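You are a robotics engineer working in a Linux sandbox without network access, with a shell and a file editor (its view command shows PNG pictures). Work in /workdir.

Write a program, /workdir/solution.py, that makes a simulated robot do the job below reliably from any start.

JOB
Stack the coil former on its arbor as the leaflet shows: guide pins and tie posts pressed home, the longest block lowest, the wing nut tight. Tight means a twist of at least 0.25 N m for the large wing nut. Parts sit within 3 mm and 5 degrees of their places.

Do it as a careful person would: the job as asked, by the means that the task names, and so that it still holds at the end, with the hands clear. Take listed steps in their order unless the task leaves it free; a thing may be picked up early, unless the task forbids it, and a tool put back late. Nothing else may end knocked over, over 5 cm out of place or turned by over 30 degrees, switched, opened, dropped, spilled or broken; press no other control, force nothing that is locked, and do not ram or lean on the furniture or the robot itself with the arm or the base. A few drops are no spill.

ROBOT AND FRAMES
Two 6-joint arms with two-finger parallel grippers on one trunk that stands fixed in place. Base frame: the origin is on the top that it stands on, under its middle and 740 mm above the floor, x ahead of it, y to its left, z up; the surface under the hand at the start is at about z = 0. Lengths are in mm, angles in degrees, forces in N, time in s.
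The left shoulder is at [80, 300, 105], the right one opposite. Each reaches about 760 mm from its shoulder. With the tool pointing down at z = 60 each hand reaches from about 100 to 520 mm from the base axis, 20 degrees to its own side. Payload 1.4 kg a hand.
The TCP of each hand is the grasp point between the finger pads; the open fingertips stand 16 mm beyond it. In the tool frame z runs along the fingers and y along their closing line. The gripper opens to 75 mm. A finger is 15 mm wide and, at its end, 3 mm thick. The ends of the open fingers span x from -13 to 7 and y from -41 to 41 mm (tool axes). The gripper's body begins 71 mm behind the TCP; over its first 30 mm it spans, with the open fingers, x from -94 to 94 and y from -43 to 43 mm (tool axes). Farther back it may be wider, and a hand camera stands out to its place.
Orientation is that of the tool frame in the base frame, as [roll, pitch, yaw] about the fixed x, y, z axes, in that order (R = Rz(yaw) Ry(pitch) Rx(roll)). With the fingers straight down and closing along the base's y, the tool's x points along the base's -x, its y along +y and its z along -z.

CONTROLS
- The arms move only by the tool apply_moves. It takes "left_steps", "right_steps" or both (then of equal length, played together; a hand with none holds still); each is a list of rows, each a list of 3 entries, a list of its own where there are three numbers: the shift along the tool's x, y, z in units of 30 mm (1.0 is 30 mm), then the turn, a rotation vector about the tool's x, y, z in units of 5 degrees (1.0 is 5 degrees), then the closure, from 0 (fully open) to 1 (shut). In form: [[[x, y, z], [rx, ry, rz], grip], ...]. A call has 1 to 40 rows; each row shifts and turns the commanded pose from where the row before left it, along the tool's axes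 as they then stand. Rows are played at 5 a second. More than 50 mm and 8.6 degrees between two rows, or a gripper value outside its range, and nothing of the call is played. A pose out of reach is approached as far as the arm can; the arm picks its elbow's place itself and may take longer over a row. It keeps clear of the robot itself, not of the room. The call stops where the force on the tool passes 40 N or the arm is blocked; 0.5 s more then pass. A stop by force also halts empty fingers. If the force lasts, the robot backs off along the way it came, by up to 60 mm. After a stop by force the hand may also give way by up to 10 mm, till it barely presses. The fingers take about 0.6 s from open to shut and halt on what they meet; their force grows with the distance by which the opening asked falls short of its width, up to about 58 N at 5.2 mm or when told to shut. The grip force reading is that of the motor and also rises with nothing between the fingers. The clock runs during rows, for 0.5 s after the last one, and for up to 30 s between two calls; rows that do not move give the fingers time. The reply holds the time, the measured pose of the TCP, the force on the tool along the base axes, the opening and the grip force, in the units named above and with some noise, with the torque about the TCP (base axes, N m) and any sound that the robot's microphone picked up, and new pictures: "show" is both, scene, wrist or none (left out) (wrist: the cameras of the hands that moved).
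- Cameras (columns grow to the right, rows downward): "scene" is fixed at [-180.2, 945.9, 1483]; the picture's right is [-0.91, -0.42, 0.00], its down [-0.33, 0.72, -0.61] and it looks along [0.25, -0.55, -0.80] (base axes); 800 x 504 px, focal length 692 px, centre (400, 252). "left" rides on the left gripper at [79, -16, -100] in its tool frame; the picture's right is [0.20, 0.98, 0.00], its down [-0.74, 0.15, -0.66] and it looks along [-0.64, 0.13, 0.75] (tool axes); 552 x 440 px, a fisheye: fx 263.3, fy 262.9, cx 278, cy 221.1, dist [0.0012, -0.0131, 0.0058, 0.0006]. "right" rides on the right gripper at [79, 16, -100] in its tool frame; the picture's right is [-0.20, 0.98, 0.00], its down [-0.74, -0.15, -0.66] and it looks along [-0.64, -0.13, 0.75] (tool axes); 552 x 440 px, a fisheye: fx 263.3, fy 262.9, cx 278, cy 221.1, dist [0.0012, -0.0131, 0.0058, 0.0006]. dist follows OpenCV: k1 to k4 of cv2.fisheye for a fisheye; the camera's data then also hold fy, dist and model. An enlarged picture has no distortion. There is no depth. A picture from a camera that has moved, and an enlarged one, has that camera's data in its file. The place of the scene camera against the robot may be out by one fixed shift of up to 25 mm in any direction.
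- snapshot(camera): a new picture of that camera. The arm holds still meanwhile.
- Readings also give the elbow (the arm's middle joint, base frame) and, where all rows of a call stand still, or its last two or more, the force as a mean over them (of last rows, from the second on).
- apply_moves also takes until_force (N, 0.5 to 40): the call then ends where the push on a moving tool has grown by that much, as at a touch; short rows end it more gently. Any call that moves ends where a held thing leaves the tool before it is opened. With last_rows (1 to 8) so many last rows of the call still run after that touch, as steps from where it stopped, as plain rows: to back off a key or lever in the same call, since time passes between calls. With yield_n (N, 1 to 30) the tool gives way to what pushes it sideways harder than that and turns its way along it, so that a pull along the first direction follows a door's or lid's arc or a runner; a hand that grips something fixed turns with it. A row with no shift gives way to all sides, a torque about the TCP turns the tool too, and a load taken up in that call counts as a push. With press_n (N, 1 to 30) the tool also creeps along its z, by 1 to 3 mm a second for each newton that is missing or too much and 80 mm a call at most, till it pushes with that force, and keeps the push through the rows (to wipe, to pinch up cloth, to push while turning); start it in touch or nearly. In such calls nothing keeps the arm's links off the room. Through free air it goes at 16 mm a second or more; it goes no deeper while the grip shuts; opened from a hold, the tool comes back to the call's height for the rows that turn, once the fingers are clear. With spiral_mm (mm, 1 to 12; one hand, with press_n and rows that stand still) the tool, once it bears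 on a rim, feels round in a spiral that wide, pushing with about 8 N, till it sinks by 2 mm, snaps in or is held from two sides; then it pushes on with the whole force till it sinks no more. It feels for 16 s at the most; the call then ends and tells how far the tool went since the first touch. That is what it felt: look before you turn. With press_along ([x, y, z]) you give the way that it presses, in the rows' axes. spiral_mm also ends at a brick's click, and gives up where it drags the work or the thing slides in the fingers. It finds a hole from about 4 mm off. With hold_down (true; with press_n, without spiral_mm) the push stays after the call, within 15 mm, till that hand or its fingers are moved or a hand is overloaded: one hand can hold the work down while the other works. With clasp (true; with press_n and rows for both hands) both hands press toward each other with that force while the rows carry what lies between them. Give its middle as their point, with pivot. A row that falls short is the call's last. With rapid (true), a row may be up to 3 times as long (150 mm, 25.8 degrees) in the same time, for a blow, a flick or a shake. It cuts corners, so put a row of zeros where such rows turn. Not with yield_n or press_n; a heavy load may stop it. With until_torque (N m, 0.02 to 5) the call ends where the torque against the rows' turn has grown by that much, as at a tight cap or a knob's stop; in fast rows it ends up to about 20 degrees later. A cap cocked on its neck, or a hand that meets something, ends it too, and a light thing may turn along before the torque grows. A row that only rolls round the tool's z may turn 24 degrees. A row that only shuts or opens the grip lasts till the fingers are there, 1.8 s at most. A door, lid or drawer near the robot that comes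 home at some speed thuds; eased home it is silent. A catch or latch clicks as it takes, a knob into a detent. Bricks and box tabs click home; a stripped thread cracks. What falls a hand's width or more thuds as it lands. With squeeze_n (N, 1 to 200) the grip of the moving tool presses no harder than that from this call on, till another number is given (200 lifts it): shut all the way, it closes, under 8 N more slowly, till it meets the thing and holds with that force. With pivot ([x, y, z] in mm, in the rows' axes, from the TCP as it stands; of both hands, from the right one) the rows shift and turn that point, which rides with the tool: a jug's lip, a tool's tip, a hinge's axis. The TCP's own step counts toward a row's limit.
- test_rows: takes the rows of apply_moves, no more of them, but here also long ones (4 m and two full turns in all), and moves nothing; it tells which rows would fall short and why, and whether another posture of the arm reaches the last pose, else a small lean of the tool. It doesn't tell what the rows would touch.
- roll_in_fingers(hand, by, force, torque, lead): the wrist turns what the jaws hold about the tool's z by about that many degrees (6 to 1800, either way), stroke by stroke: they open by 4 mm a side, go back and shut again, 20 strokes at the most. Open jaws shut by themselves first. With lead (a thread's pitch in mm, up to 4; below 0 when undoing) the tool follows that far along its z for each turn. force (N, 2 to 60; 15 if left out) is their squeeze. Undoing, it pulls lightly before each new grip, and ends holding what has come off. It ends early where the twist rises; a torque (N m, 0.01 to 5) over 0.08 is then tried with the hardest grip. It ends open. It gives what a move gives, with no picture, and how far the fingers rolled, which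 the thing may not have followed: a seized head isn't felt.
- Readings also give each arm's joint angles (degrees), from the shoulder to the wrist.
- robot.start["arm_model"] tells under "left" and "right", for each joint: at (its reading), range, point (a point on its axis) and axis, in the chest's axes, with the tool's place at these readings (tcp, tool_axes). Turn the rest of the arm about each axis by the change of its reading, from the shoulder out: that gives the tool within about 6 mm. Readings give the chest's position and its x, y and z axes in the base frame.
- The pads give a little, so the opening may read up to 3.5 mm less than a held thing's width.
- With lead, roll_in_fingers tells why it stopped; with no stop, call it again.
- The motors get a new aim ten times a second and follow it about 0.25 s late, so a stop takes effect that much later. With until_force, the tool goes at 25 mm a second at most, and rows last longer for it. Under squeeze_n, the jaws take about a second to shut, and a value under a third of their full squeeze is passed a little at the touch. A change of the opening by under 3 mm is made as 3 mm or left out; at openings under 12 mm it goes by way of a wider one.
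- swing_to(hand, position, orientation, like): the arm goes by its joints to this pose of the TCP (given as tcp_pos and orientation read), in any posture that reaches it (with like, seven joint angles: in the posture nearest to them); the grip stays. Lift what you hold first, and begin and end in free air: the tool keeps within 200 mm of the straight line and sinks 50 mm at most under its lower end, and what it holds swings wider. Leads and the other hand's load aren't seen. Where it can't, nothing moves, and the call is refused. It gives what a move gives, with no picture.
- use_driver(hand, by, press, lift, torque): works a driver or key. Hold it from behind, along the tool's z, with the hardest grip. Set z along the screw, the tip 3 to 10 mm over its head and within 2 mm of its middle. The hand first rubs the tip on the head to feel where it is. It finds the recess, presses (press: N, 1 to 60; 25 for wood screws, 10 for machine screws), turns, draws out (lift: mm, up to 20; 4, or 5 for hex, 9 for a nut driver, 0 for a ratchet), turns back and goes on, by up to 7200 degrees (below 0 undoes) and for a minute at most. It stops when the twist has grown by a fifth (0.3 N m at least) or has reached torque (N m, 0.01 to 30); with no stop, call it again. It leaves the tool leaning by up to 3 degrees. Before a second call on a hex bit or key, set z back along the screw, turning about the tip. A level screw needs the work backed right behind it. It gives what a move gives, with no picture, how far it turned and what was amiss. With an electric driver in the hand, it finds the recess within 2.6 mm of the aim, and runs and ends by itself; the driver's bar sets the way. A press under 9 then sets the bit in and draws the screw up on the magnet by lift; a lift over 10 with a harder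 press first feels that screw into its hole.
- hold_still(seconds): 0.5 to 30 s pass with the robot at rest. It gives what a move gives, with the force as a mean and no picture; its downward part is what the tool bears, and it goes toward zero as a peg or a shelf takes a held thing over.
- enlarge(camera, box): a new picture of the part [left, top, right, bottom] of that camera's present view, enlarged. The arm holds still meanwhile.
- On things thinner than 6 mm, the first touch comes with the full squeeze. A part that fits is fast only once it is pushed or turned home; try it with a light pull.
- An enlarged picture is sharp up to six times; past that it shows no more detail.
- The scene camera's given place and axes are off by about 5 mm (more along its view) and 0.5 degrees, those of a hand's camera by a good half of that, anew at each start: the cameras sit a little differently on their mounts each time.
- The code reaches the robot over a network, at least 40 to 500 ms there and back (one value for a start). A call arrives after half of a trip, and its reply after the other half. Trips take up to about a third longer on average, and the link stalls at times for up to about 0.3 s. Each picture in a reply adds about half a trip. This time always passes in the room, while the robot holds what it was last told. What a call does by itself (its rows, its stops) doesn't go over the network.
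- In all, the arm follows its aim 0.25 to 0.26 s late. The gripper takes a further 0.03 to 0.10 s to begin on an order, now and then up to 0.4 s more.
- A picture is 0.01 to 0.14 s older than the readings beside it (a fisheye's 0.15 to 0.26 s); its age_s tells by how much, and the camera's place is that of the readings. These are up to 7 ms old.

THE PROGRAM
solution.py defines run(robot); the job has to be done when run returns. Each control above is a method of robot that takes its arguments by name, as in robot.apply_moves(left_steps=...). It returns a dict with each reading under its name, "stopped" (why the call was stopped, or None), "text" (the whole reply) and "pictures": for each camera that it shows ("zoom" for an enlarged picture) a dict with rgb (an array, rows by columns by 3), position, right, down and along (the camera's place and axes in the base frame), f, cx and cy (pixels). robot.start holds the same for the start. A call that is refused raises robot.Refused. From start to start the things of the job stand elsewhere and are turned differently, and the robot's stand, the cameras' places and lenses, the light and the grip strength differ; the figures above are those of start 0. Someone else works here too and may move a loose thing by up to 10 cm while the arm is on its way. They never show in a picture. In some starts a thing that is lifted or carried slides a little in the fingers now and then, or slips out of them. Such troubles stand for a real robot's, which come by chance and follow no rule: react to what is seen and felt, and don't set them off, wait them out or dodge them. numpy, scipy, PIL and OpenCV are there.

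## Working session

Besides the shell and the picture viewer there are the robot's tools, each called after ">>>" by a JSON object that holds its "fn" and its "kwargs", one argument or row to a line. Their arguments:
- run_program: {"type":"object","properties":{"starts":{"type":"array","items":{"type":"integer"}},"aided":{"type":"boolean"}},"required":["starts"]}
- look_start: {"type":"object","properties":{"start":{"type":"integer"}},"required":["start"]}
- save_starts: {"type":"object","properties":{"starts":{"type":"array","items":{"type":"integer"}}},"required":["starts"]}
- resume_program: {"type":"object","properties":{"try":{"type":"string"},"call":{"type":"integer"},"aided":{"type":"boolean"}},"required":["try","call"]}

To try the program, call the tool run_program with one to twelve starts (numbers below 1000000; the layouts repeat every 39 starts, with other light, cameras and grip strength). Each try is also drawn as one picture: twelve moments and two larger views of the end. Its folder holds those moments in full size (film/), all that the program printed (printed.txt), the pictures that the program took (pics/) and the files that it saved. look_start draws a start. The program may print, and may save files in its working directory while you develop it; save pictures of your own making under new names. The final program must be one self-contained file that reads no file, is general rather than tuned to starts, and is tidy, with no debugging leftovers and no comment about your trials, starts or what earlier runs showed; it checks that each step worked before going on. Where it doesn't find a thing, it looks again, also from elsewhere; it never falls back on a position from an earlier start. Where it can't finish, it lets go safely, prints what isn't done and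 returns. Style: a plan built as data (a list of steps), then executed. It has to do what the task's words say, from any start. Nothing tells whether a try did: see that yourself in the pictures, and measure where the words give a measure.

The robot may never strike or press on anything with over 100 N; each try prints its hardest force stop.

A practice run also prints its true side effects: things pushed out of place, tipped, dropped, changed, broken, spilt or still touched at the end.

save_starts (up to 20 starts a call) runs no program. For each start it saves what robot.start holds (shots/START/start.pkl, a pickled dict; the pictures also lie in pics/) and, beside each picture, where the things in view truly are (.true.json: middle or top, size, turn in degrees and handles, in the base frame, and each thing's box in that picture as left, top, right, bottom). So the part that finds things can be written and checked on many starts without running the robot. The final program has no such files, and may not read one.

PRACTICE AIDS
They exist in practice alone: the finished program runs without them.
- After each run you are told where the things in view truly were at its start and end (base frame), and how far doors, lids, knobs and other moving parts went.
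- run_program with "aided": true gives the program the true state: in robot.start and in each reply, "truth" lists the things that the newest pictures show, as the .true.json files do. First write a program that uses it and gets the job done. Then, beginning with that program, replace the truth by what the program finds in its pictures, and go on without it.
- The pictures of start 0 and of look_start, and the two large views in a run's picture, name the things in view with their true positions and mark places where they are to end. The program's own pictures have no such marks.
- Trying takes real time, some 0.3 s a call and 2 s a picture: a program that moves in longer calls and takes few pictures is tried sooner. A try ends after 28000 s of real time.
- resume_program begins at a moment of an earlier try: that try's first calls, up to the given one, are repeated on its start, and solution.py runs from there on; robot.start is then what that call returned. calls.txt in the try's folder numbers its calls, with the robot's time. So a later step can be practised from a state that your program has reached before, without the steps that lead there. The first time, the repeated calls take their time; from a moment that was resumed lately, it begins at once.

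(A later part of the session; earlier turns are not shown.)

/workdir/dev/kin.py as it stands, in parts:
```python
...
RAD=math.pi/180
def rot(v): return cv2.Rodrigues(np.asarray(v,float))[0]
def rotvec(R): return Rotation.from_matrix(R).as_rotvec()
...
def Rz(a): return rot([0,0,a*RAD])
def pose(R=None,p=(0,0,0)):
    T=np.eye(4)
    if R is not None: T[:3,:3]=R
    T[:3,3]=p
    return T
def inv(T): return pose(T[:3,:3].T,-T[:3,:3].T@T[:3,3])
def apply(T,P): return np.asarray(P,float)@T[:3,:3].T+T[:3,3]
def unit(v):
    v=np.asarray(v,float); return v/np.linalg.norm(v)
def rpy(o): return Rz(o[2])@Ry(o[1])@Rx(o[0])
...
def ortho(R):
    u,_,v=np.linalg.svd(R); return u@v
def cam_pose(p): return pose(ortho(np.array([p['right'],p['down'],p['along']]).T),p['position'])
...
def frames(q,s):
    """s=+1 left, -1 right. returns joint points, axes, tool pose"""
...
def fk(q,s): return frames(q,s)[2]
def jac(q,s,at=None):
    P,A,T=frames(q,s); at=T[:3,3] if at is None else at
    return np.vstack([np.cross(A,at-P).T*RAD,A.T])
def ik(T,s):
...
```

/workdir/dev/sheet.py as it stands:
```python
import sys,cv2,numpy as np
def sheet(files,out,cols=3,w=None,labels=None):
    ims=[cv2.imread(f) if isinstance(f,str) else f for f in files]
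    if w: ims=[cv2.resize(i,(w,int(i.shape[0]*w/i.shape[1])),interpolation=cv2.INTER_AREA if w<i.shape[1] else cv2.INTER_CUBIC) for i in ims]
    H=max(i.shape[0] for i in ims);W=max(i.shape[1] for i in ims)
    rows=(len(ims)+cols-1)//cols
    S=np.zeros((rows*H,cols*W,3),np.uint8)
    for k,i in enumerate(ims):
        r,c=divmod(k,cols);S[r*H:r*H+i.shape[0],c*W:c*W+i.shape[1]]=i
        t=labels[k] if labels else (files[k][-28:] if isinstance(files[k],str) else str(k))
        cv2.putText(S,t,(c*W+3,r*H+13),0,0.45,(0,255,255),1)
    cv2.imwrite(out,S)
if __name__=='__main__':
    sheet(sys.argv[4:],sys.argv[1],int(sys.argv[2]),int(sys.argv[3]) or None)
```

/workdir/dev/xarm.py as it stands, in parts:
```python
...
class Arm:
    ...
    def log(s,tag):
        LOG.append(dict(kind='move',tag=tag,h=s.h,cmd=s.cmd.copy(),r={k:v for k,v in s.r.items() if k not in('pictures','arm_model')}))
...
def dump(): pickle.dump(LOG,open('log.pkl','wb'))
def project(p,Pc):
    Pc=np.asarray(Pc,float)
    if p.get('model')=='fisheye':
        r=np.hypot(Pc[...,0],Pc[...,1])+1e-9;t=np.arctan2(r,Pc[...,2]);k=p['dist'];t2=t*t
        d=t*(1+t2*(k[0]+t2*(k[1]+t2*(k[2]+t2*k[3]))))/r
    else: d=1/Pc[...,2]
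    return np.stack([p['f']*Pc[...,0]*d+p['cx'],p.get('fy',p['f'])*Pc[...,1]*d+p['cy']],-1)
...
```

View /workdir/tmp/s.png

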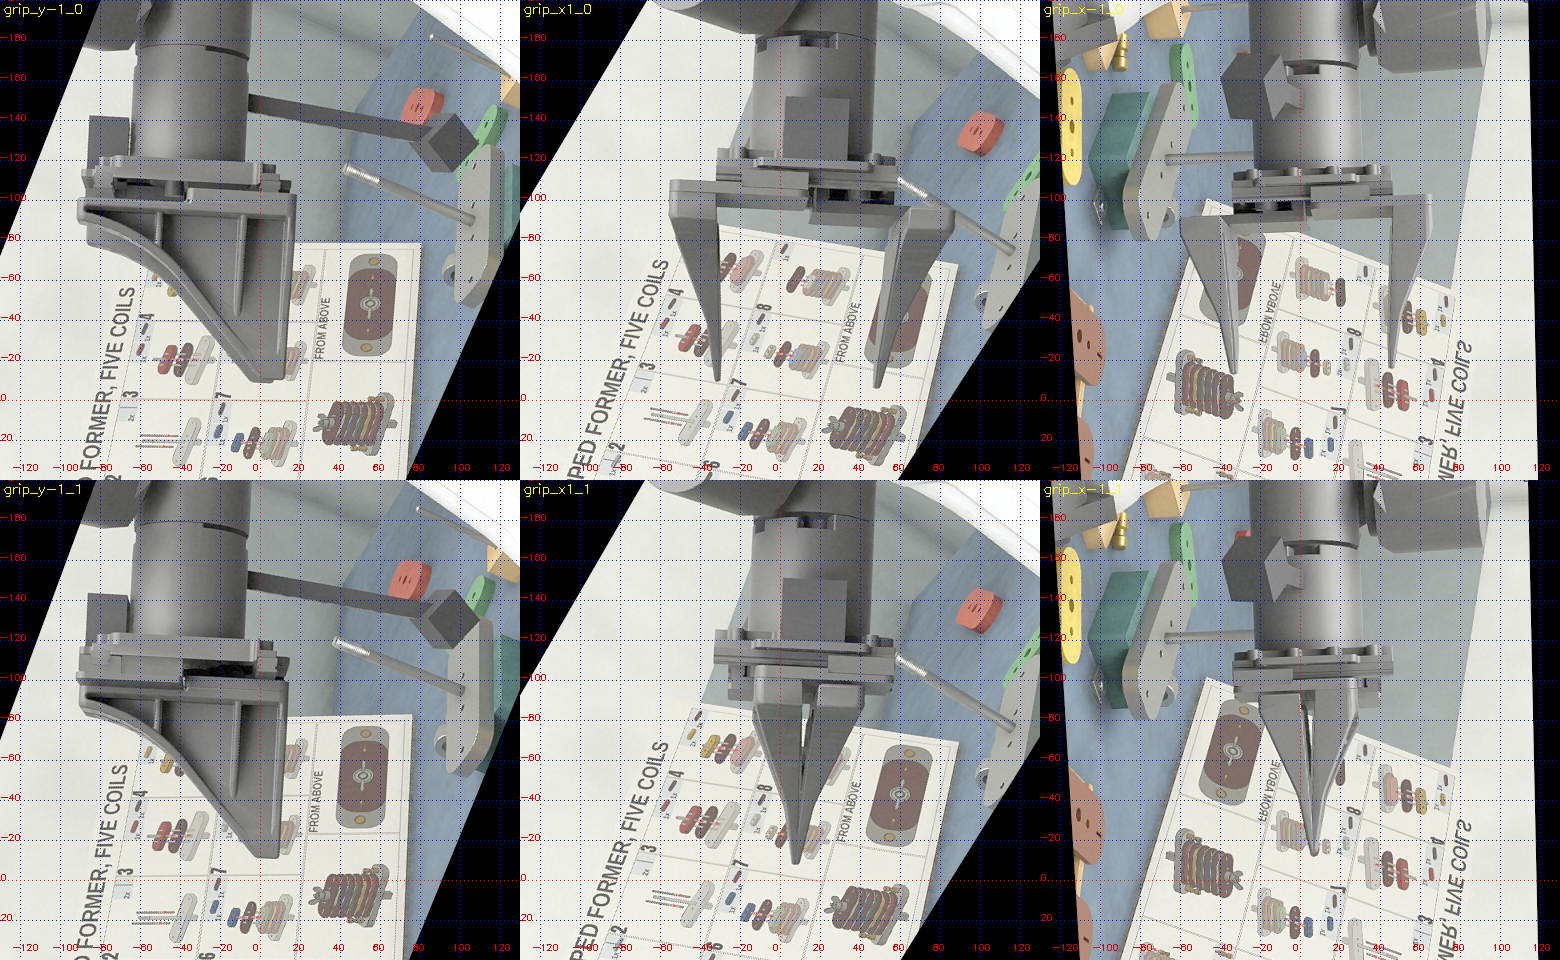

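```bash
cd /workdir; python3 - <<'E'
import sys,pickle,re,cv2
sys.path.insert(0,'/workdir/dev')
from sheet import sheet
ims=[];lb=[]
for run,pat in (('007_start12','brass.*|large.*|white.*|arbor|z[034]'),('007_start10','large.*|guide.*|arbor')):
    for e in pickle.load(open(f'/workdir/runs/{run}/log.pkl','rb')):
        if e['kind']=='pic' and re.fullmatch(pat,e['tag']):
            im=e['p']['rgb'][:,:,::-1]
            if im.shape[1]>600: im=im[:,148:652]
            ims.append(im.copy());lb.append(e['tag']+' f%d'%e['p']['f'])
sheet(ims,'tmp/s.png',4,480,lb)
E
```

```text
(no output)
```

View /workdir/tmp/s.png

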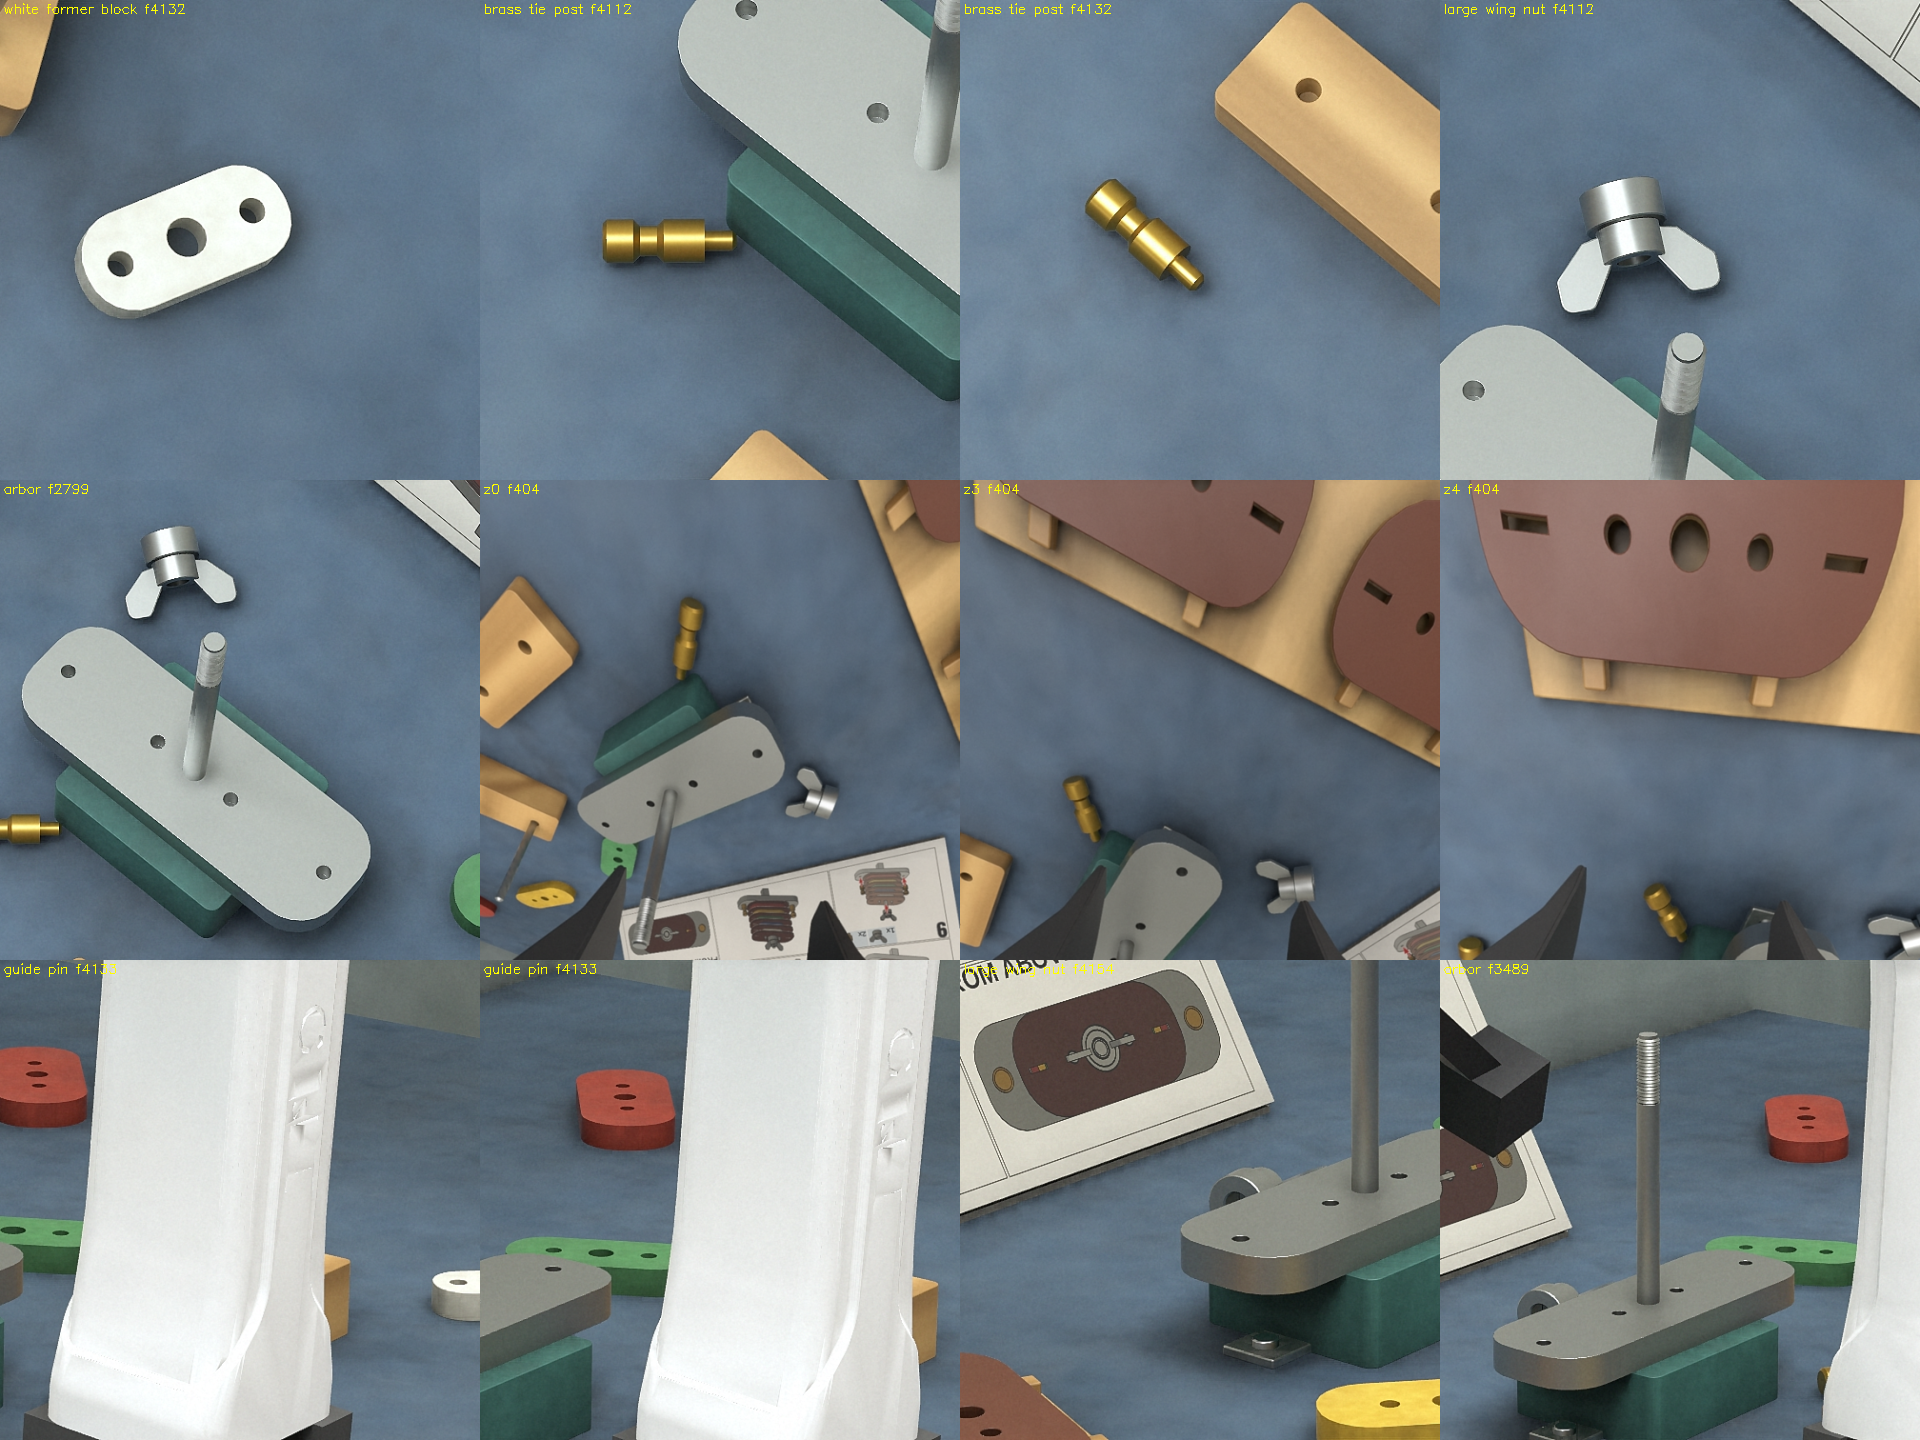

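```bash
cd /workdir; cat > dev/vis0.py <<'E'
import sys,pickle,re
sys.path.insert(0,'/workdir/dev')
from kin import *
from sheet import sheet
exec(open('/workdir/dev/xarm.py').read())
from scipy.optimize import least_squares
def pics(run,pat='.*'): return [e for e in pickle.load(open(f'/workdir/runs/{run}/log.pkl','rb')) if e['kind']=='pic' and re.fullmatch(pat,e['tag'])]
def ring(x,y,z,r,n=20):
    a=np.arange(n)*2*np.pi/n;N=np.c_[np.cos(a),np.sin(a),0*a]
    return N*r+[x,y,z],N
def outline(L,W,r,z,n=8):
    P=[];N=[];t=(np.arange(n)+.5)/n
    for k,(sx,sy) in enumerate(((1,1),(-1,1),(-1,-1),(1,-1))):
        a=(k+t)*np.pi/2;d=np.c_[np.cos(a),np.sin(a),0*a];P.append(d*r+[sx*(L/2-r),sy*(W/2-r),z]);N.append(d)
    t=(np.arange(2*n)+.5)/n-1
    for s in (1,-1):
        P.append(np.c_[t*(L/2-r),0*t+s*W/2,0*t+z]);N.append(np.tile([0,s,0.],(len(t),1)))
        P.append(np.c_[0*t[::4]+s*L/2,t[::4]*(W/2-r),0*t[::4]+z]);N.append(np.tile([s,0,0.],(len(t[::4]),1)))
    return np.vstack(P),np.vstack(N)
def tang(N): return np.c_[-N[:,1],N[:,0],0*N[:,0]]
def find(p,uv,n,s):
    im=p.setdefault('fl',cv2.GaussianBlur(p['rgb'].astype(np.float32),(0,0),.7))
    t=np.arange(-s-1,s+1.01,.5);tn=np.c_[-n[:,1],n[:,0]]
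    prof=0
    for k in(-1,0,1):
        g=(uv[:,None]+t[None,:,None]*n[:,None]+k*tn[:,None]).astype(np.float32)
        prof=prof+cv2.remap(im,g[...,0],g[...,1],cv2.INTER_LINEAR,borderMode=cv2.BORDER_REPLICATE)/3
    G=np.linalg.norm(prof[:,2:]-prof[:,:-2],axis=2);t=t[1:-1]
    pk=(G[:,1:-1]>=G[:,2:])&(G[:,1:-1]>G[:,:-2])
    sc=pk*np.minimum(G[:,1:-1],25+.1*G[:,1:-1])*np.exp(-.5*(t[1:-1]/(.8*s))**2);i=sc.argmax(1)+1;r=np.arange(len(uv))
    a,b,c=G[r,i-1],G[r,i],G[r,i+1];off=t[i]+.25*(a-c)/np.minimum(a-2*b+c,-1e-6)
    H,W=im.shape[:2]
    ok=(sc.max(1)>3)&(uv[:,0]>3)&(uv[:,0]<W-4)&(uv[:,1]>3)&(uv[:,1]<H-4)
    return off,ok
def fit(fun,x0,ps,search=(8,5,3,2,2),prior=None):
    """fun(x)-> list of (Pcam,Tcam,mask) per picture"""
    x=np.array(x0,float)
    for s in search:
        D=[]
        for p,(P,Tn,m) in zip(ps,fun(x)):
            uv=project(p,P);d=project(p,P+.1*Tn)-uv;d/=np.linalg.norm(d,axis=1)[:,None]+1e-12;n=np.c_[d[:,1],-d[:,0]]
            off,ok=find(p,uv,n,s);ok&=m;D.append((uv+off[:,None]*n,n,ok))
        def res(x):
            r=[((project(p,P)-e)*n).sum(1)[ok] for p,(P,_,_),(e,n,ok) in zip(ps,fun(x),D)]
            return np.concatenate(r+([prior(x)] if prior else []))
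        o=least_squares(res,x,loss='cauchy',f_scale=max(.3,s/6),x_scale='jac',max_nfev=15);x=o.x
    return x,np.median(np.abs(o.fun)),len(o.fun)
def draw(p,P,m=None,k=2):
    im=cv2.resize(p['rgb'][:,:,::-1],None,fx=k,fy=k,interpolation=cv2.INTER_CUBIC)
    uv=project(p,P if m is None else P[m])
    for u in (uv+.5)*k-.5:
        if abs(u).max()<5000: cv2.circle(im,(int(u[0]*16),int(u[1]*16)),16,(255,0,255),-1,cv2.LINE_AA,4)
    return im
def ray(p,uv):
    uv=np.asarray(uv,float);x=(uv[...,0]-p['cx'])/p['f'];y=(uv[...,1]-p['cy'])/p.get('fy',p['f'])
    if p.get('model')!='fisheye': return np.stack([x,y,1+0*x],-1)
    d=np.hypot(x,y)+1e-9;t=d.copy();k=p['dist']
    for _ in range(5): t2=t*t;t=d/(1+t2*(k[0]+t2*(k[1]+t2*(k[2]+t2*k[3]))))
    return np.stack([x/d*np.sin(t),y/d*np.sin(t),np.cos(t)],-1)
def hit(p,uv,z,C=None):
    C=cam_pose(p) if C is None else C;d=ray(p,uv)@C[:3,:3].T
    return C[:3,3]+d*((z-C[2,3])/d[...,2])[...,None]
def d6(x): return pose(rot(np.array(x[3:6])*RAD),x[:3])
E
cat > dev/m1.py <<'E'
exec(open('/workdir/dev/vis0.py').read())
E=pics('007_start12');tr=pickle.load(open('/workdir/shots/12/start.pkl','rb'))
import json
th=json.load(open('/workdir/shots/12/pics/000_scene.true.json'))['things']
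th=[t for t in th if t['name']!='cheek plate' or t['centre'][0]<290]
ims=[]
for t,e in zip(th,E):
    if 'block' not in t['name'] and 'plate' not in t['name']: continue
    p=e['p'];C=inv(cam_pose(p));L,W,H=t['size'];T0=pose(Rz(t['yaw']),np.array(t['centre'])+[0,0,H/2]);T0[2,3]=t['foot_top_z'][1]
    def model(x):
        parts=[outline(L,x[4],x[5],0),ring(0,0,0,x[6]/2),ring(x[8],0,0,x[7]/2),ring(-x[8],0,0,x[7]/2)]
        P=np.vstack([a for a,b in parts]);N=np.vstack([b for a,b in parts])
        T=C@T0@pose(Rz(x[3]),x[:3]);return [(apply(T,P),tang(N)@T[:3,:3].T,np.ones(len(P),bool))]
    x=np.array([0,0,0,0,W,W*.43,11,7,20.])
    # coarse shift
    G=cv2.GaussianBlur(p['rgb'].astype(np.float32),(0,0),1);G=np.hypot(cv2.Sobel(G,-1,1,0),cv2.Sobel(G,-1,0,1)).sum(2);G=cv2.GaussianBlur(np.minimum(G,200),(0,0),2)
    uv=project(p,model(x)[0][0]);best=max((G[np.clip((uv[:,1]+b).astype(int),0,503),np.clip((uv[:,0]+a).astype(int),0,799)].sum(),a,b) for a in range(-120,121,2) for b in range(-120,121,2))
    c=project(p,apply(C,T0[:3,3]));T0[:3,3]=hit(p,c+best[1:],T0[2,3])
    x,r,n=fit(model,x,[p]);print(t['name'],x,round(r,3),n);ims.append(draw(p,model(x)[0][0],k=1))
sheet(ims,'/workdir/tmp/s.png',4,480)
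E
python3 dev/m1.py
```

```text
cheek plate [ 1.85  2.27 -4.15  0.18 55.82 24.09 11.02  7.17 20.05] 0.079 132
red former block [-3.32  0.49 -6.95  0.09 43.91 20.55 10.63  6.85 19.99] 0.052 132
cheek plate [ 1.98  1.96 -4.21  0.13 55.74 24.12 11.02  7.18 20.03] 0.089 132
yellow former block [ 0.42 -4.03 -8.38 -0.26 40.1  18.73 10.75  6.96 20.  ] 0.055 132
green former block [-1.45 -3.76 -8.66  0.16 36.22 16.77 10.68  6.89 20.02] 0.054 132
blue former block [ -1.4   -3.38 -16.19  -0.12  31.91  14.75  11.06   7.24  20.13] 0.133 132
white former block [ -3.03  -1.7  -10.13   0.07  27.97  13.07  10.88   7.07  20.03] 0.051 132
```

```bash
cd /workdir; cat > dev/m2.py <<'E'
exec(open('/workdir/dev/vis0.py').read())
def shaft(cam,r,z0,z1,n=12,x=0):
    v=unit([cam[0]-x,cam[1],0]);d=np.hypot(cam[0]-x,cam[1]);c=r/d;s=np.sqrt(1-c*c);w=np.array([-v[1],v[0],0])
    z=np.linspace(z0,z1,n)[:,None]*[0,0,1.]+[x,0,0]
    return np.vstack([z+r*(c*v+s*w),z+r*(c*v-s*w)]),np.tile([0,0,1.],(2*n,1))
def arbor(T,d):
    L,W,r,hd,px,pd,H,sd,td,th=d;cam=inv(T)[:3,3]
    parts=[outline(L,W,r,0),ring(20,0,0,hd/2),ring(-20,0,0,hd/2),ring(px,0,0,pd/2),ring(-px,0,0,pd/2),ring(0,0,H,td/2)]
    P=np.vstack([a for a,b in parts]);N=tang(np.vstack([b for a,b in parts]));m=np.ones(len(P),bool)
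    a,b=outline(L,W,r,-th);P=np.vstack([P,a]);N=np.vstack([N,tang(b)]);m=np.r_[m,((cam-a)*b).sum(1)>30]
    a,b=shaft(cam,sd/2,5,88);P=np.vstack([P,a]);N=np.vstack([N,b]);m=np.r_[m,np.ones(len(a),bool)]
    return apply(T,P),N@T[:3,:3].T,m
V=[(pics('007_start12','arbor')[0]['p'],[(68+148*.952,671-480),(323+141,872-480),(157+141,742-480),(231+141,799-480),(214+141,641-480)],.952),
 (pics('007_start10','arbor')[0]['p'],[(1543-1440+141,1343-960),(1745-1440+141,1263-960),(1619-1440+141,1313-960),(1677-1440+141,1290-960),(1648-1440+141,1034-960)],.952),
 (pics('007_start12','z0')[0]['p'],[(757-480,753-480),(605-480,824-480),(693-480,783-480),(650-480,803-480),(640-480,945-480)],480/552)]
X=np.array([[-70,0,0],[70,0,0],[-20,0,0],[20,0,0],[0,0,125.]])
T0=[]
for p,uv,k in V:
    uv=np.array(uv)/k;C=inv(cam_pose(p));a,b=hit(p,uv[:2],42);print(a,b,np.linalg.norm(a-b))
    T=C@pose(Rz(np.arctan2(*(b-a)[1::-1])/RAD),(a+b)/2)
    o=least_squares(lambda x:(project(p,apply(T@d6(x),X))-uv).ravel(),np.zeros(6));T0.append(T@d6(o.x));print(o.x,o.fun)
ps=[v[0] for v in V]
f=lambda x:[arbor(T@d6(x[10+6*i:16+6*i]),x[:10]) for i,T in enumerate(T0)]
x,r,n=fit(f,[170,56,24,6.4,70,6.4,125,10,8,12]+[0]*18,ps,(12,8,5,3,2,2));print(x[:10],r,n)
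for i,T in enumerate(T0): print((cam_pose(ps[i])@T@d6(x[10+6*i:16+6*i]))[:3].round(3))
sheet([draw(p,P,m,1) for p,(P,_,m) in zip(ps,f(x))],'/workdir/tmp/s.png',3)
E
python3 dev/m2.py
```

```text
[376.77  98.08  42.  ] [376.23 -42.05  42.  ] 140.13317506009864
[-0.5   1.03 -2.7   1.22  0.97  0.42] [-0.04  0.23  0.28  0.1   0.42 -0.37 -0.67  0.03  0.01  0.01]
[385.38 102.06  42.  ] [385.61 -41.03  42.  ] 143.09467651466525
[21.99 17.41 -9.41  0.73 -1.1  -2.01] [ 0.42 -0.11  0.53 -0.17 -0.31  0.07 -0.64  0.23  0.   -0.02]
[388.32  92.03  42.  ] [380.22 -46.23  42.  ] 138.50287141678643
[ 1.55  1.19 -1.86  0.59  0.02  0.04] [-0.35  0.14 -0.36  0.23  0.27 -0.24  0.51 -0.22 -0.04  0.07]
[166.05  56.09  20.36   6.14  70.03   6.17 120.34   9.9    7.92  13.89] 0.11657709357483469 683
[[ -0.     1.    -0.01 377.09]
 [ -1.    -0.    -0.01  28.38]
 [ -0.01   0.01   1.    40.52]]
[[ -0.01   1.     0.   375.57]
 [ -1.    -0.01   0.    42.96]
 [  0.    -0.     1.    47.6 ]]
[[ -0.04   1.     0.02 382.92]
 [ -1.    -0.03  -0.03  23.88]
 [ -0.03  -0.02   1.    44.83]]
```

```bash
cd /workdir; python3 -c "import matplotlib; print(matplotlib.__version__)"; cat > dev/m3.py <<'E'
exec(open('/workdir/dev/vis0.py').read())
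for run in ('007_start8','007_start7'):
    L=pickle.load(open(f'/workdir/runs/{run}/log.pkl','rb'))
    print(run)
    for e in [e for e in L if e['tag']=='ramp'][::1 if run[-1]=='8' else 2]:
        r=e['r'];qc=ik(e['cmd'],1);q=ik(pose(rpy(r['left_orientation']),r['left_tcp_pos']),1)
        J=jac(q,1);tau=J[:3].T@np.array(r['left_mean force'])/RAD/1000+J[3:].T@np.array(r['left_torque'])
        print(qc[0].round(1),qc-q,tau)
E
python3 dev/m3.py
```

```text
007_start8
24.1 [ 0.25  1.29 -1.35  1.04  0.59  0.5 ] [ 0.09  0.34  0.77  0.59 -0.02 -0.07]
24.4 [ 0.3   1.08 -1.18  0.83  0.63  0.52] [-0.2   0.45  0.88  0.61  0.06 -0.06]
24.7 [ 0.47  1.22 -1.23  1.03  0.91  0.68] [-0.18  0.32  0.75  0.57  0.06 -0.02]
25.0 [ 0.51  0.81 -0.77  0.72  0.95  0.68] [-0.1   0.32  0.7   0.51  0.04 -0.08]
25.3 [ 0.27  1.06 -0.94  0.65  0.61  0.43] [-0.08  0.42  0.89  0.67  0.01 -0.1 ]
25.6 [ 0.35  1.29 -1.24  0.99  0.87  0.51] [-0.13  0.34  0.74  0.56  0.06 -0.09]
25.9 [ 0.46  0.92 -0.74  0.64  1.01  0.48] [-0.05  0.33  0.74  0.57  0.01 -0.07]
26.2 [ 0.34  1.03 -0.94  0.79  0.78  0.83] [-0.23  0.47  0.88  0.61  0.08 -0.1 ]
26.5 [ 0.33  1.21 -1.07  1.02  1.05  0.93] [-0.16  0.26  0.67  0.55  0.04 -0.05]
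26.8 [ 0.28  1.08 -0.87  0.81  0.7   0.83] [-0.19  0.28  0.75  0.61  0.05 -0.1 ]
26.5 [ 0.    0.84 -0.42  0.29  0.39  0.46] [-0.02  0.27  0.78  0.65 -0.02 -0.06]
26.2 [-0.17  0.63 -0.22  0.01  0.09  0.18] [-0.06  0.08  0.24  0.22  0.02 -0.01]
25.9 [-0.33  0.45 -0.11 -0.18 -0.11 -0.07] [ 0.05 -0.07 -0.11 -0.07 -0.04 -0.03]
25.6 [-0.6   0.18  0.19 -0.5  -0.4  -0.34] [ 0.11 -0.02  0.1   0.11 -0.03 -0.02]
25.3 [-0.41 -0.18  0.64 -0.93 -0.57 -0.65] [ 0.1  -0.13 -0.11 -0.02 -0.08  0.05]
25.0 [-0.44 -0.28  0.08 -0.39 -0.75 -0.47] [-0.03 -0.35 -0.46 -0.27  0.05  0.02]
24.7 [-0.44 -0.48  0.12 -0.48 -0.72 -0.67] [ 0.11 -0.17 -0.48 -0.38 -0.06  0.09]
24.4 [-0.51 -0.74  0.05 -0.29 -0.69 -0.63] [ 0.16 -0.28 -0.65 -0.52 -0.04  0.04]
24.1 [-0.42 -1.01  0.26 -0.55 -0.57 -0.54] [ 0.18 -0.11 -0.46 -0.42 -0.09  0.09]
23.8 [-0.58 -1.25  0.49 -0.83 -0.85 -0.7 ] [ 0.15  0.01 -0.37 -0.37 -0.06  0.05]
23.5 [-0.39 -1.6   0.92 -1.05 -0.57 -0.5 ] [ 0.13 -0.24 -0.67 -0.56 -0.03  0.05]
23.2 [-0.49 -1.5   0.86 -0.91 -0.76 -0.77] [ 0.03 -0.28 -0.82 -0.69  0.    0.08]
22.9 [-0.4  -1.6   0.89 -0.86 -0.44 -0.66] [ 0.08 -0.26 -0.76 -0.61  0.01  0.04]
22.6 [-0.29 -1.55  0.76 -0.65 -0.5  -0.53] [ 0.11 -0.19 -0.66 -0.55 -0.04  0.06]
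22.3 [-0.47 -1.78  0.98 -0.93 -0.76 -0.61] [ 0.08 -0.19 -0.6  -0.48 -0.04  0.03]
22.0 [-0.42 -1.55  0.74 -0.78 -0.74 -0.53] [ 0.04 -0.26 -0.75 -0.63 -0.01  0.03]
22.3 [-0.12 -1.14  0.25 -0.4  -0.44 -0.24] [ 0.02 -0.33 -0.75 -0.57 -0.02  0.1 ]
22.6 [-0.09 -0.9   0.07 -0.19 -0.24 -0.01] [-0.01  0.14 -0.05 -0.16  0.03 -0.01]
22.9 [ 0.14 -0.7  -0.11  0.04 -0.05  0.22] [-0.04  0.18  0.1  -0.04  0.03 -0.  ]
23.2 [ 0.36 -0.46 -0.37  0.37  0.25  0.55] [ 0.05  0.04 -0.1  -0.14 -0.06  0.01]
23.5 [ 0.4  -0.21 -0.6   0.53  0.52  0.49] [-0.04  0.23  0.31  0.15  0.02 -0.02]
23.8 [ 0.27 -0.06 -0.61  0.32  0.73  0.63] [-0.12  0.31  0.52  0.33  0.03 -0.07]
24.1 [ 0.41  0.18 -0.89  0.66  1.02  0.87] [-0.07  0.31  0.42  0.23  0.05 -0.05]
24.4 [ 0.36  0.42 -0.89  0.77  0.66  0.73] [-0.11  0.32  0.54  0.33  0.05 -0.07]
24.7 [ 0.43  0.75 -1.27  1.1   0.93  0.91] [-0.03  0.11  0.31  0.26  0.03 -0.06]
25.0 [ 0.3   0.99 -1.4   1.06  0.69  0.76] [-0.02  0.33  0.67  0.49 -0.02 -0.05]
25.3 [ 0.21  1.29 -1.66  1.15  0.63  0.57] [-0.2   0.36  0.7   0.5   0.06 -0.05]
25.6 [ 0.47  1.43 -1.56  0.96  0.88  0.6 ] [-0.17  0.28  0.71  0.53  0.07 -0.04]
007_start7
23.5 [0.41 0.34 0.61 0.16 0.42 0.47] [-0.05 -0.08 -0.04 -0.01  0.03 -0.06]
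24.1 [0.43 0.91 0.04 0.8  0.6  0.32] [-0.08 -0.18 -0.17 -0.06  0.09 -0.08]
24.7 [ 0.69  0.58 -0.36  0.71  0.93  0.75] [-0.03  0.13  0.44  0.3   0.02 -0.06]
25.3 [ 0.36  0.4  -0.72  0.28  0.54  0.5 ] [-0.12  0.22  0.71  0.49  0.06 -0.08]
25.9 [ 0.27  0.78 -1.07  0.62  0.49  0.1 ] [ 0.04  0.22  0.55  0.31 -0.04 -0.07]
25.9 [ 0.11  0.42 -0.61  0.12  0.35  0.11] [-0.03  0.07  0.21  0.17  0.02 -0.06]
25.3 [-0.23 -0.08 -0.06 -0.29 -0.23 -0.41] [ 0.01 -0.02 -0.04 -0.01 -0.    0.01]
24.7 [-0.36 -0.55  0.44 -0.64 -0.53 -0.52] [ 0.03 -0.07 -0.23 -0.18 -0.05  0.09]
24.1 [-0.44 -0.99  0.47 -0.2  -0.76 -0.55] [ 0.12 -0.11 -0.54 -0.4  -0.03  0.04]
23.5 [-0.53 -1.14  0.75 -0.49 -0.64 -0.42] [ 0.12 -0.15 -0.58 -0.4  -0.11  0.05]
22.9 [-0.43 -0.86  0.51 -0.36 -0.47 -0.36] [ 0.1  -0.06 -0.53 -0.43 -0.04  0.04]
22.3 [-0.48 -0.81  0.58 -0.34 -0.66 -0.65] [ 0.05 -0.15 -0.59 -0.42 -0.01  0.07]
21.7 [-0.58 -0.91  0.56 -0.54 -0.81 -0.65] [ 0.13 -0.03 -0.46 -0.39 -0.1   0.07]
21.7 [ 0.06 -0.76  0.43 -0.26 -0.    0.09] [-0.04 -0.11 -0.49 -0.35 -0.    0.05]
22.3 [ 0.37 -0.33 -0.05  0.34  0.49  0.6 ] [-0.07 -0.15 -0.46 -0.29  0.03 -0.  ]
22.9 [ 0.52  0.05 -0.41  0.69  0.73  0.65] [-0.13  0.05  0.04 -0.01  0.05 -0.03]
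23.5 [ 0.35  0.52 -0.89  0.65  0.26  0.54] [-0.09  0.14  0.43  0.24  0.07 -0.05]
24.1 [ 0.38  0.85 -1.15  0.59  0.5   0.34] [-0.02  0.21  0.66  0.43  0.01 -0.08]
24.7 [ 0.43  0.75 -1.1   0.69  0.85  0.65] [-0.14  0.21  0.65  0.42  0.08 -0.06]Traceback (most recent call last):
  File "<string>", line 1, in <module>
    import matplotlib; print(matplotlib.__version__)
    ^^^^^^^^^^^^^^^^^
ModuleNotFoundError: No module named 'matplotlib'
```

```bash
cd /workdir; cat > dev/m4.py <<'E'
exec(open('/workdir/dev/vis0.py').read())
import json
parts=[outline(116,56,24,0),ring(0,0,0,5.5,10),ring(20,0,0,3.6,6),ring(-20,0,0,3.6,6)]
P0=np.vstack([a for a,b in parts]);N0=np.vstack([b for a,b in parts]);no=len(parts[0][0])
def fmask(p,uv):
    d=(p['rgb'].max(2)<62)&(np.ptp(p['rgb'].astype(int),axis=2)<14);d=cv2.morphologyEx(d.astype(np.uint8),cv2.MORPH_OPEN,np.ones((9,9)));d=cv2.dilate(d,np.ones((11,11)))
    return d[np.clip(uv[:,1],0,439).astype(int),np.clip(uv[:,0],0,551).astype(int)]==0
out={}
for st in (8,47,7,22):
    E=pics(f'007_start{st}')
    th={}
    for c in ('scene','left'):
        for t in json.load(open(f'/workdir/shots/{st%39}/pics/000_{c}.true.json'))['things']:
            if 'cheek' in t['name']: th[tuple(t['centre'])]=t
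    c=np.array(list(th));m=c.mean(0);yaw=list(th.values())[0]['yaw'];loc=(c-m)@Rz(yaw)
    g=np.c_[np.sign(loc[:,0])*70,np.round(loc[:,1]/88)*88,0*loc[:,0]]
    yaw+=np.arctan2((g[:,0]*loc[:,1]-g[:,1]*loc[:,0]).sum(),(g*loc).sum())/RAD;print(np.abs((c-m)@Rz(yaw)-g).max(0))
    W=pose(Rz(yaw),[m[0],m[1],19]);P=apply(W,np.vstack([P0+k for k in g]));N=np.vstack([N0]*6)@W[:3,:3].T;outer=np.tile(np.arange(len(P0))<no,6)
    res=[];ims=[];last=np.eye(4)
    for e in E:
        p=e['p'];C=cam_pose(p);f=p['rgb'].astype(np.float32)+5
        M=((f[...,0]/f[...,1]>1.35)&(f[...,1]/f[...,2]<1.35)).astype(np.float32);M=cv2.GaussianBlur(M,(0,0),3)
        A,B=apply(inv(C),(P-5*N)[outer][::2]),apply(inv(C),(P+6*N)[outer][::2])
        def sm(X):
            uv=project(p,X).astype(np.float32)[None];return cv2.remap(M,uv[...,0],uv[...,1],cv2.INTER_LINEAR).sum()
        def sc(x): D=d6(x);return sm(apply(D,A))-sm(apply(D,B))
        x=max((np.array([0,0,0,a,b,c_]) for a in np.arange(-8,8.1,1) for b in np.arange(-8,8.1,1) for c_ in(-4,0,4)),key=sc)
        from scipy.optimize import minimize
        x=minimize(lambda x:-sc(x),x,method='Nelder-Mead',options=dict(initial_simplex=np.vstack([x,x+np.diag([4,4,4,1,1,1.])]),maxfev=500)).x
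        T0=d6(x)@inv(C);cam=inv(T0)[:3,3];Pc=apply(T0,P)
        ok=fmask(p,project(p,Pc))&(Pc[:,2]/np.linalg.norm(Pc,axis=1)>.52)&(~outer|(((cam-P)*N).sum(1)<10))
        fn=lambda x:[(apply(d6(x)@T0,P),tang(N)@(d6(x)@T0)[:3,:3].T,ok)]
        x,r,n=fit(fn,np.zeros(6),[p],(4,3,2,1.5));Ct=inv(d6(x)@T0);D=inv(C)@Ct
        res.append(dict(tag=e['tag'],C=C,Ct=Ct,T=e['T'],cmd=e['cmd'],r=r,n=n));p.pop('fl')
        if len(res)%8==0: ims.append(draw(p,fn(x)[0][0],ok,1))
        if st==8: print(e['tag'],(Ct-C)[:3,3],rotvec(Ct[:3,:3]@C[:3,:3].T)/RAD,round(r,2),n)
    out[st]=res
pickle.dump(out,open('/workdir/tmp/calib.pkl','wb'))
E
time python3 dev/m4.py
```

```text
[0.36 0.72 0.  ]
h [-5.51 -7.32 -4.36] [ 0.63 -4.37 -0.39] 0.16 321
h [-5.34 -6.75 -4.29] [ 0.57 -4.33 -0.14] 0.18 325
h [-5.5  -6.83 -4.74] [ 0.59 -4.32 -0.18] 0.17 315
h [-5.53 -6.97 -4.56] [ 0.53 -4.38 -0.16] 0.2 322
h [-5.56 -6.97 -4.74] [ 0.5  -4.35 -0.16] 0.17 329
h [-5.7  -7.21 -4.91] [ 0.45 -4.44 -0.23] 0.16 325
h [-6.03 -8.15 -4.91] [ 0.53 -4.4  -0.37] 0.17 332
h [-6.79 -8.55 -4.92] [ 0.54 -4.41 -0.48] 0.18 334
h [-6.3  -8.56 -5.07] [ 0.73 -4.41 -0.41] 0.2 322
h [-6.25 -8.54 -5.01] [ 0.78 -4.4  -0.42] 0.19 313
h [-6.18 -8.53 -4.9 ] [ 0.83 -4.38 -0.4 ] 0.19 314
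h [-6.11 -8.12 -4.81] [ 0.84 -4.37 -0.43] 0.17 316
h [-5.77 -8.17 -4.82] [ 0.93 -4.33 -0.39] 0.18 314
h [-5.93 -7.77 -4.53] [ 0.9  -4.35 -0.37] 0.18 311
h [-5.1  -6.83 -4.71] [ 0.86 -4.32 -0.19] 0.17 312
h [-4.96 -6.58 -4.39] [ 0.79 -4.31 -0.15] 0.18 314
h [-5.21 -6.79 -4.66] [ 0.69 -4.31 -0.17] 0.21 317
h [-5.46 -6.85 -4.87] [ 0.63 -4.34 -0.2 ] 0.18 316
h [-5.54 -6.77 -4.64] [ 0.58 -4.34 -0.16] 0.19 321
h [-5.35 -6.94 -4.82] [ 0.54 -4.36 -0.17] 0.17 319
r [-4.61 -6.25  2.97] [ 1.35 -4.2   0.01] 0.16 330
r [-9.24 -8.04  1.89] [ 0.2 -4.4  0. ] 0.23 339
r [-5.27 -6.76  0.12] [ 1.17 -4.39 -0.21] 0.18 315
r [-5.67 -6.43  1.41] [ 0.62 -4.2   0.3 ] 0.15 352
r [-6.24 -3.94 -3.19] [ 1.89 -4.22 -0.25] 0.16 265
r [-4.6  -4.72 -1.03] [ 0.99 -4.13  0.05] 0.19 322
r [-6.52 -6.03 -3.76] [ 0.97 -4.33 -0.73] 0.2 275
r [-9.11 -5.57  3.28] [ 1.77 -4.41 -0.45] 0.2 288
r [-8.79 -4.89  1.99] [ 1.76 -4.43 -0.24] 0.21 295
r [-10.48  -5.05   0.26] [ 2.07 -4.5  -0.46] 0.26 342
r [-4.58 -5.38 -2.01] [ 1.02 -4.14  0.12] 0.18 340
r [-6.84 -4.29  3.41] [ 0.95 -4.39 -0.15] 0.19 271
r [-4.59 -4.86 -2.  ] [ 1.7  -4.07  0.04] 0.18 302
r [-5.88 -4.78 -3.06] [ 1.37 -4.3  -0.13] 0.18 283
r [-6.34 -6.77  4.54] [ 0.68 -4.25  0.51] 0.16 334
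r [-5.07 -5.2  -2.29] [ 1.04 -4.52 -0.45] 0.17 395
r [-6.15 -6.15 -2.74] [ 1.23 -4.18 -0.55] 0.16 304
r [-6.16 -5.9   1.5 ] [ 0.87 -4.3   0.31] 0.16 328
r [-7.65 -3.84 -0.4 ] [ 1.1  -4.29 -0.42] 0.18 353
r [-5.17 -8.6  -2.4 ] [ 0.14 -4.37  0.08] 0.15 333
r [-4.56 -5.09 -0.98] [ 1.54 -4.3  -0.32] 0.16 352
r [-4.86 -4.66  2.87] [ 1.52 -4.53 -0.05] 0.17 367
r [-6.3  -7.28  2.23] [ 0.56 -4.3  -0.16] 0.18 384
r [-6.99 -5.24 -4.57] [ 1.48 -4.44 -0.57] 0.16 375
r [-9.98 -6.12  2.83] [ 1.42 -4.42 -0.59] 0.19 295
r [-5.64 -6.52  2.21] [ 0.83 -4.34  0.28] 0.16 369
[0.36 0.72 0.  ]
[0.49 0.57 0.  ]
[0.38 0.41 0.  ]
real	0m30.004s
user	0m28.868s
sys	0m0.204s
```

```bash
cd /workdir; cat > dev/m5.py <<'E'
exec(open('/workdir/dev/vis0.py').read())
out=pickle.load(open('/workdir/tmp/calib.pkl','rb'))
def grav(q,s):
    P,A,T=frames(q,s);tau=np.zeros(6)
    ms=[(1,1.3,(P[1]+P[2])/2),(2,1.0,(P[2]+P[3])/2),(3,.45,P[4]*.7+P[3]*.3),(4,.4,P[4]*.8+P[5]*.2),(5,.7,apply(T,[-40,0,-100]))]
    for k,m,c in ms:
        for j in range(k+1): tau[j]+=A[j]@np.cross((c-P[j])/1000,[0,0,-9.81*m])
    return tau
for st,res in out.items():
    res=[r for r in res if r['n']>200]
    M=pose(ortho(sum((inv(r['T'])@r['C'])[:3,:3] for r in res)),np.mean([(inv(r['T'])@r['C'])[:3,3] for r in res],0))
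    if st==8: print(M.round(4))
    Q=np.array([ik(r['C']@inv(M),1) for r in res]);QC=np.array([ik(r['cmd'],1) for r in res]);G=np.array([grav(q,1) for q in Q])
    S=np.zeros_like(Q);s=np.zeros(6)
    for i in range(1,len(Q)): s=np.clip(s+(Q[i]-Q[i-1])/.15,-1,1);S[i]=s
    ok=np.arange(len(Q))>0
    for name,useg,useb in(('offs',0,0),('grav',1,0),('back',0,1),('both',1,1)):
        def f(x,full=False):
            e=[]
            for q,g,s,r in zip(Q[ok],G[ok],S[ok],res[1:]):
                C=fk(q+x[:6]+useg*x[6:12]*g+useb*x[12:18]*s,1)@M@d6(x[18:24]);Ct=pose(Rz(x[26]),[x[24],x[25],0])@r['Ct']
                D=inv(M)[:3,3];e.append(np.r_[apply(C,D)-apply(Ct,D),rotvec(C[:3,:3]@Ct[:3,:3].T)/RAD*3])
            if full: return np.array(e)
            return np.r_[np.ravel(e)/.4,x[:6]/3,x[6:12]/2,x[12:18]/.5,x[18:21]/3,x[21:24]/.4,x[24:27]/[2,2,.2]]
        o=least_squares(f,np.zeros(27),loss='soft_l1');e=f(o.x,True);x=o.x
        print(st,name,'rms',e.std(0))
        if name=='both': print('   off',x[:6],'grav',x[6:12],'back',x[12:18],'\n   mount',x[18:24],x[24:], 'G',G.mean(0),G.std(0))
E
time python3 dev/m5.py
```

```text
[[  0.2   -0.74  -0.64  79.47]
 [  0.98   0.15   0.13 -15.89]
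 [  0.    -0.66   0.75 -99.36]
 [  0.     0.     0.     1.  ]]
8 offs rms [0.39 0.8  0.44 0.37 0.27 0.52]
8 grav rms [0.35 0.74 0.39 0.31 0.32 0.51]
8 back rms [0.19 0.37 0.34 0.25 0.23 0.21]
8 both rms [0.16 0.33 0.32 0.2  0.23 0.22]
   off [ 0.78 -0.23 -0.31 -3.77  2.53 -0.15] grav [-0.    0.05  0.03 -0.01 -0.18  0.79] back [-0.15 -0.04 -0.01 -0.02 -0.11 -0.06] 
   mount [-0.32  2.81 -1.53  0.07 -0.05 -0.03] [15.83  2.34 -0.1 ] G [ 0.    7.99  5.33  0.34 -0.01 -0.  ] [0.   1.2  0.14 0.12 0.07 0.  ]
47 offs rms [0.5  0.91 0.36 0.42 0.26 0.53]
47 grav rms [0.49 0.86 0.34 0.38 0.27 0.53]
47 back rms [0.29 0.4  0.33 0.28 0.29 0.2 ]
47 both rms [0.26 0.36 0.32 0.25 0.28 0.21]
   off [ 0.79 -0.41 -0.71 -3.73  2.55  0.12] grav [ 0.    0.05  0.1  -0.03 -0.03  0.37] back [-0.17 -0.02 -0.01 -0.03 -0.12 -0.08] 
   mount [-2.82  5.3   0.55 -0.36 -0.33 -0.14] [15.78  2.16 -0.1 ] G [ 0.    8.    5.29  0.28  0.01 -0.  ] [0.   1.27 0.13 0.13 0.09 0.  ]
7 offs rms [0.61 0.53 0.27 0.39 0.28 0.5 ]
7 grav rms [0.44 0.56 0.25 0.32 0.22 0.52]
7 back rms [0.42 0.26 0.22 0.25 0.29 0.14]
7 both rms [0.3  0.22 0.21 0.25 0.22 0.14]
   off [-0.06  0.11 -0.21  0.71 -0.03  0.55] grav [ 0.    0.01 -0.03  0.59  0.47  0.47] back [-0.18 -0.04 -0.03 -0.03 -0.09 -0.06] 
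   mount [-0.8   0.31 -7.57 -0.32  0.39  0.39] [-1.05 -1.23  0.04] G [ 0.    5.28  5.26  0.21  0.   -0.  ] [0.   1.03 0.14 0.14 0.1  0.  ]
22 offs rms [0.47 0.72 0.26 0.41 0.43 0.48]
22 grav rms [0.43 0.7  0.27 0.39 0.33 0.49]
22 back rms [0.4  0.35 0.23 0.34 0.42 0.17]
22 both rms [0.32 0.35 0.25 0.32 0.31 0.17]
   off [-0.49 -0.04 -0.27 -1.04 -1.39 -2.24] grav [-0.    0.02 -0.    0.45 -0.16  0.61] back [-0.17 -0.04 -0.04 -0.03 -0.11 -0.04] 
   mount [ 0.46  3.66 -2.9   0.   -0.04 -0.02] [ 5.84  0.98 -0.11] G [ 0.    5.32  5.26  0.23 -0.02 -0.  ] [0.   1.11 0.15 0.15 0.08 0.  ]
real	1m6.046s
user	1m4.820s
sys	0m0.093s
```

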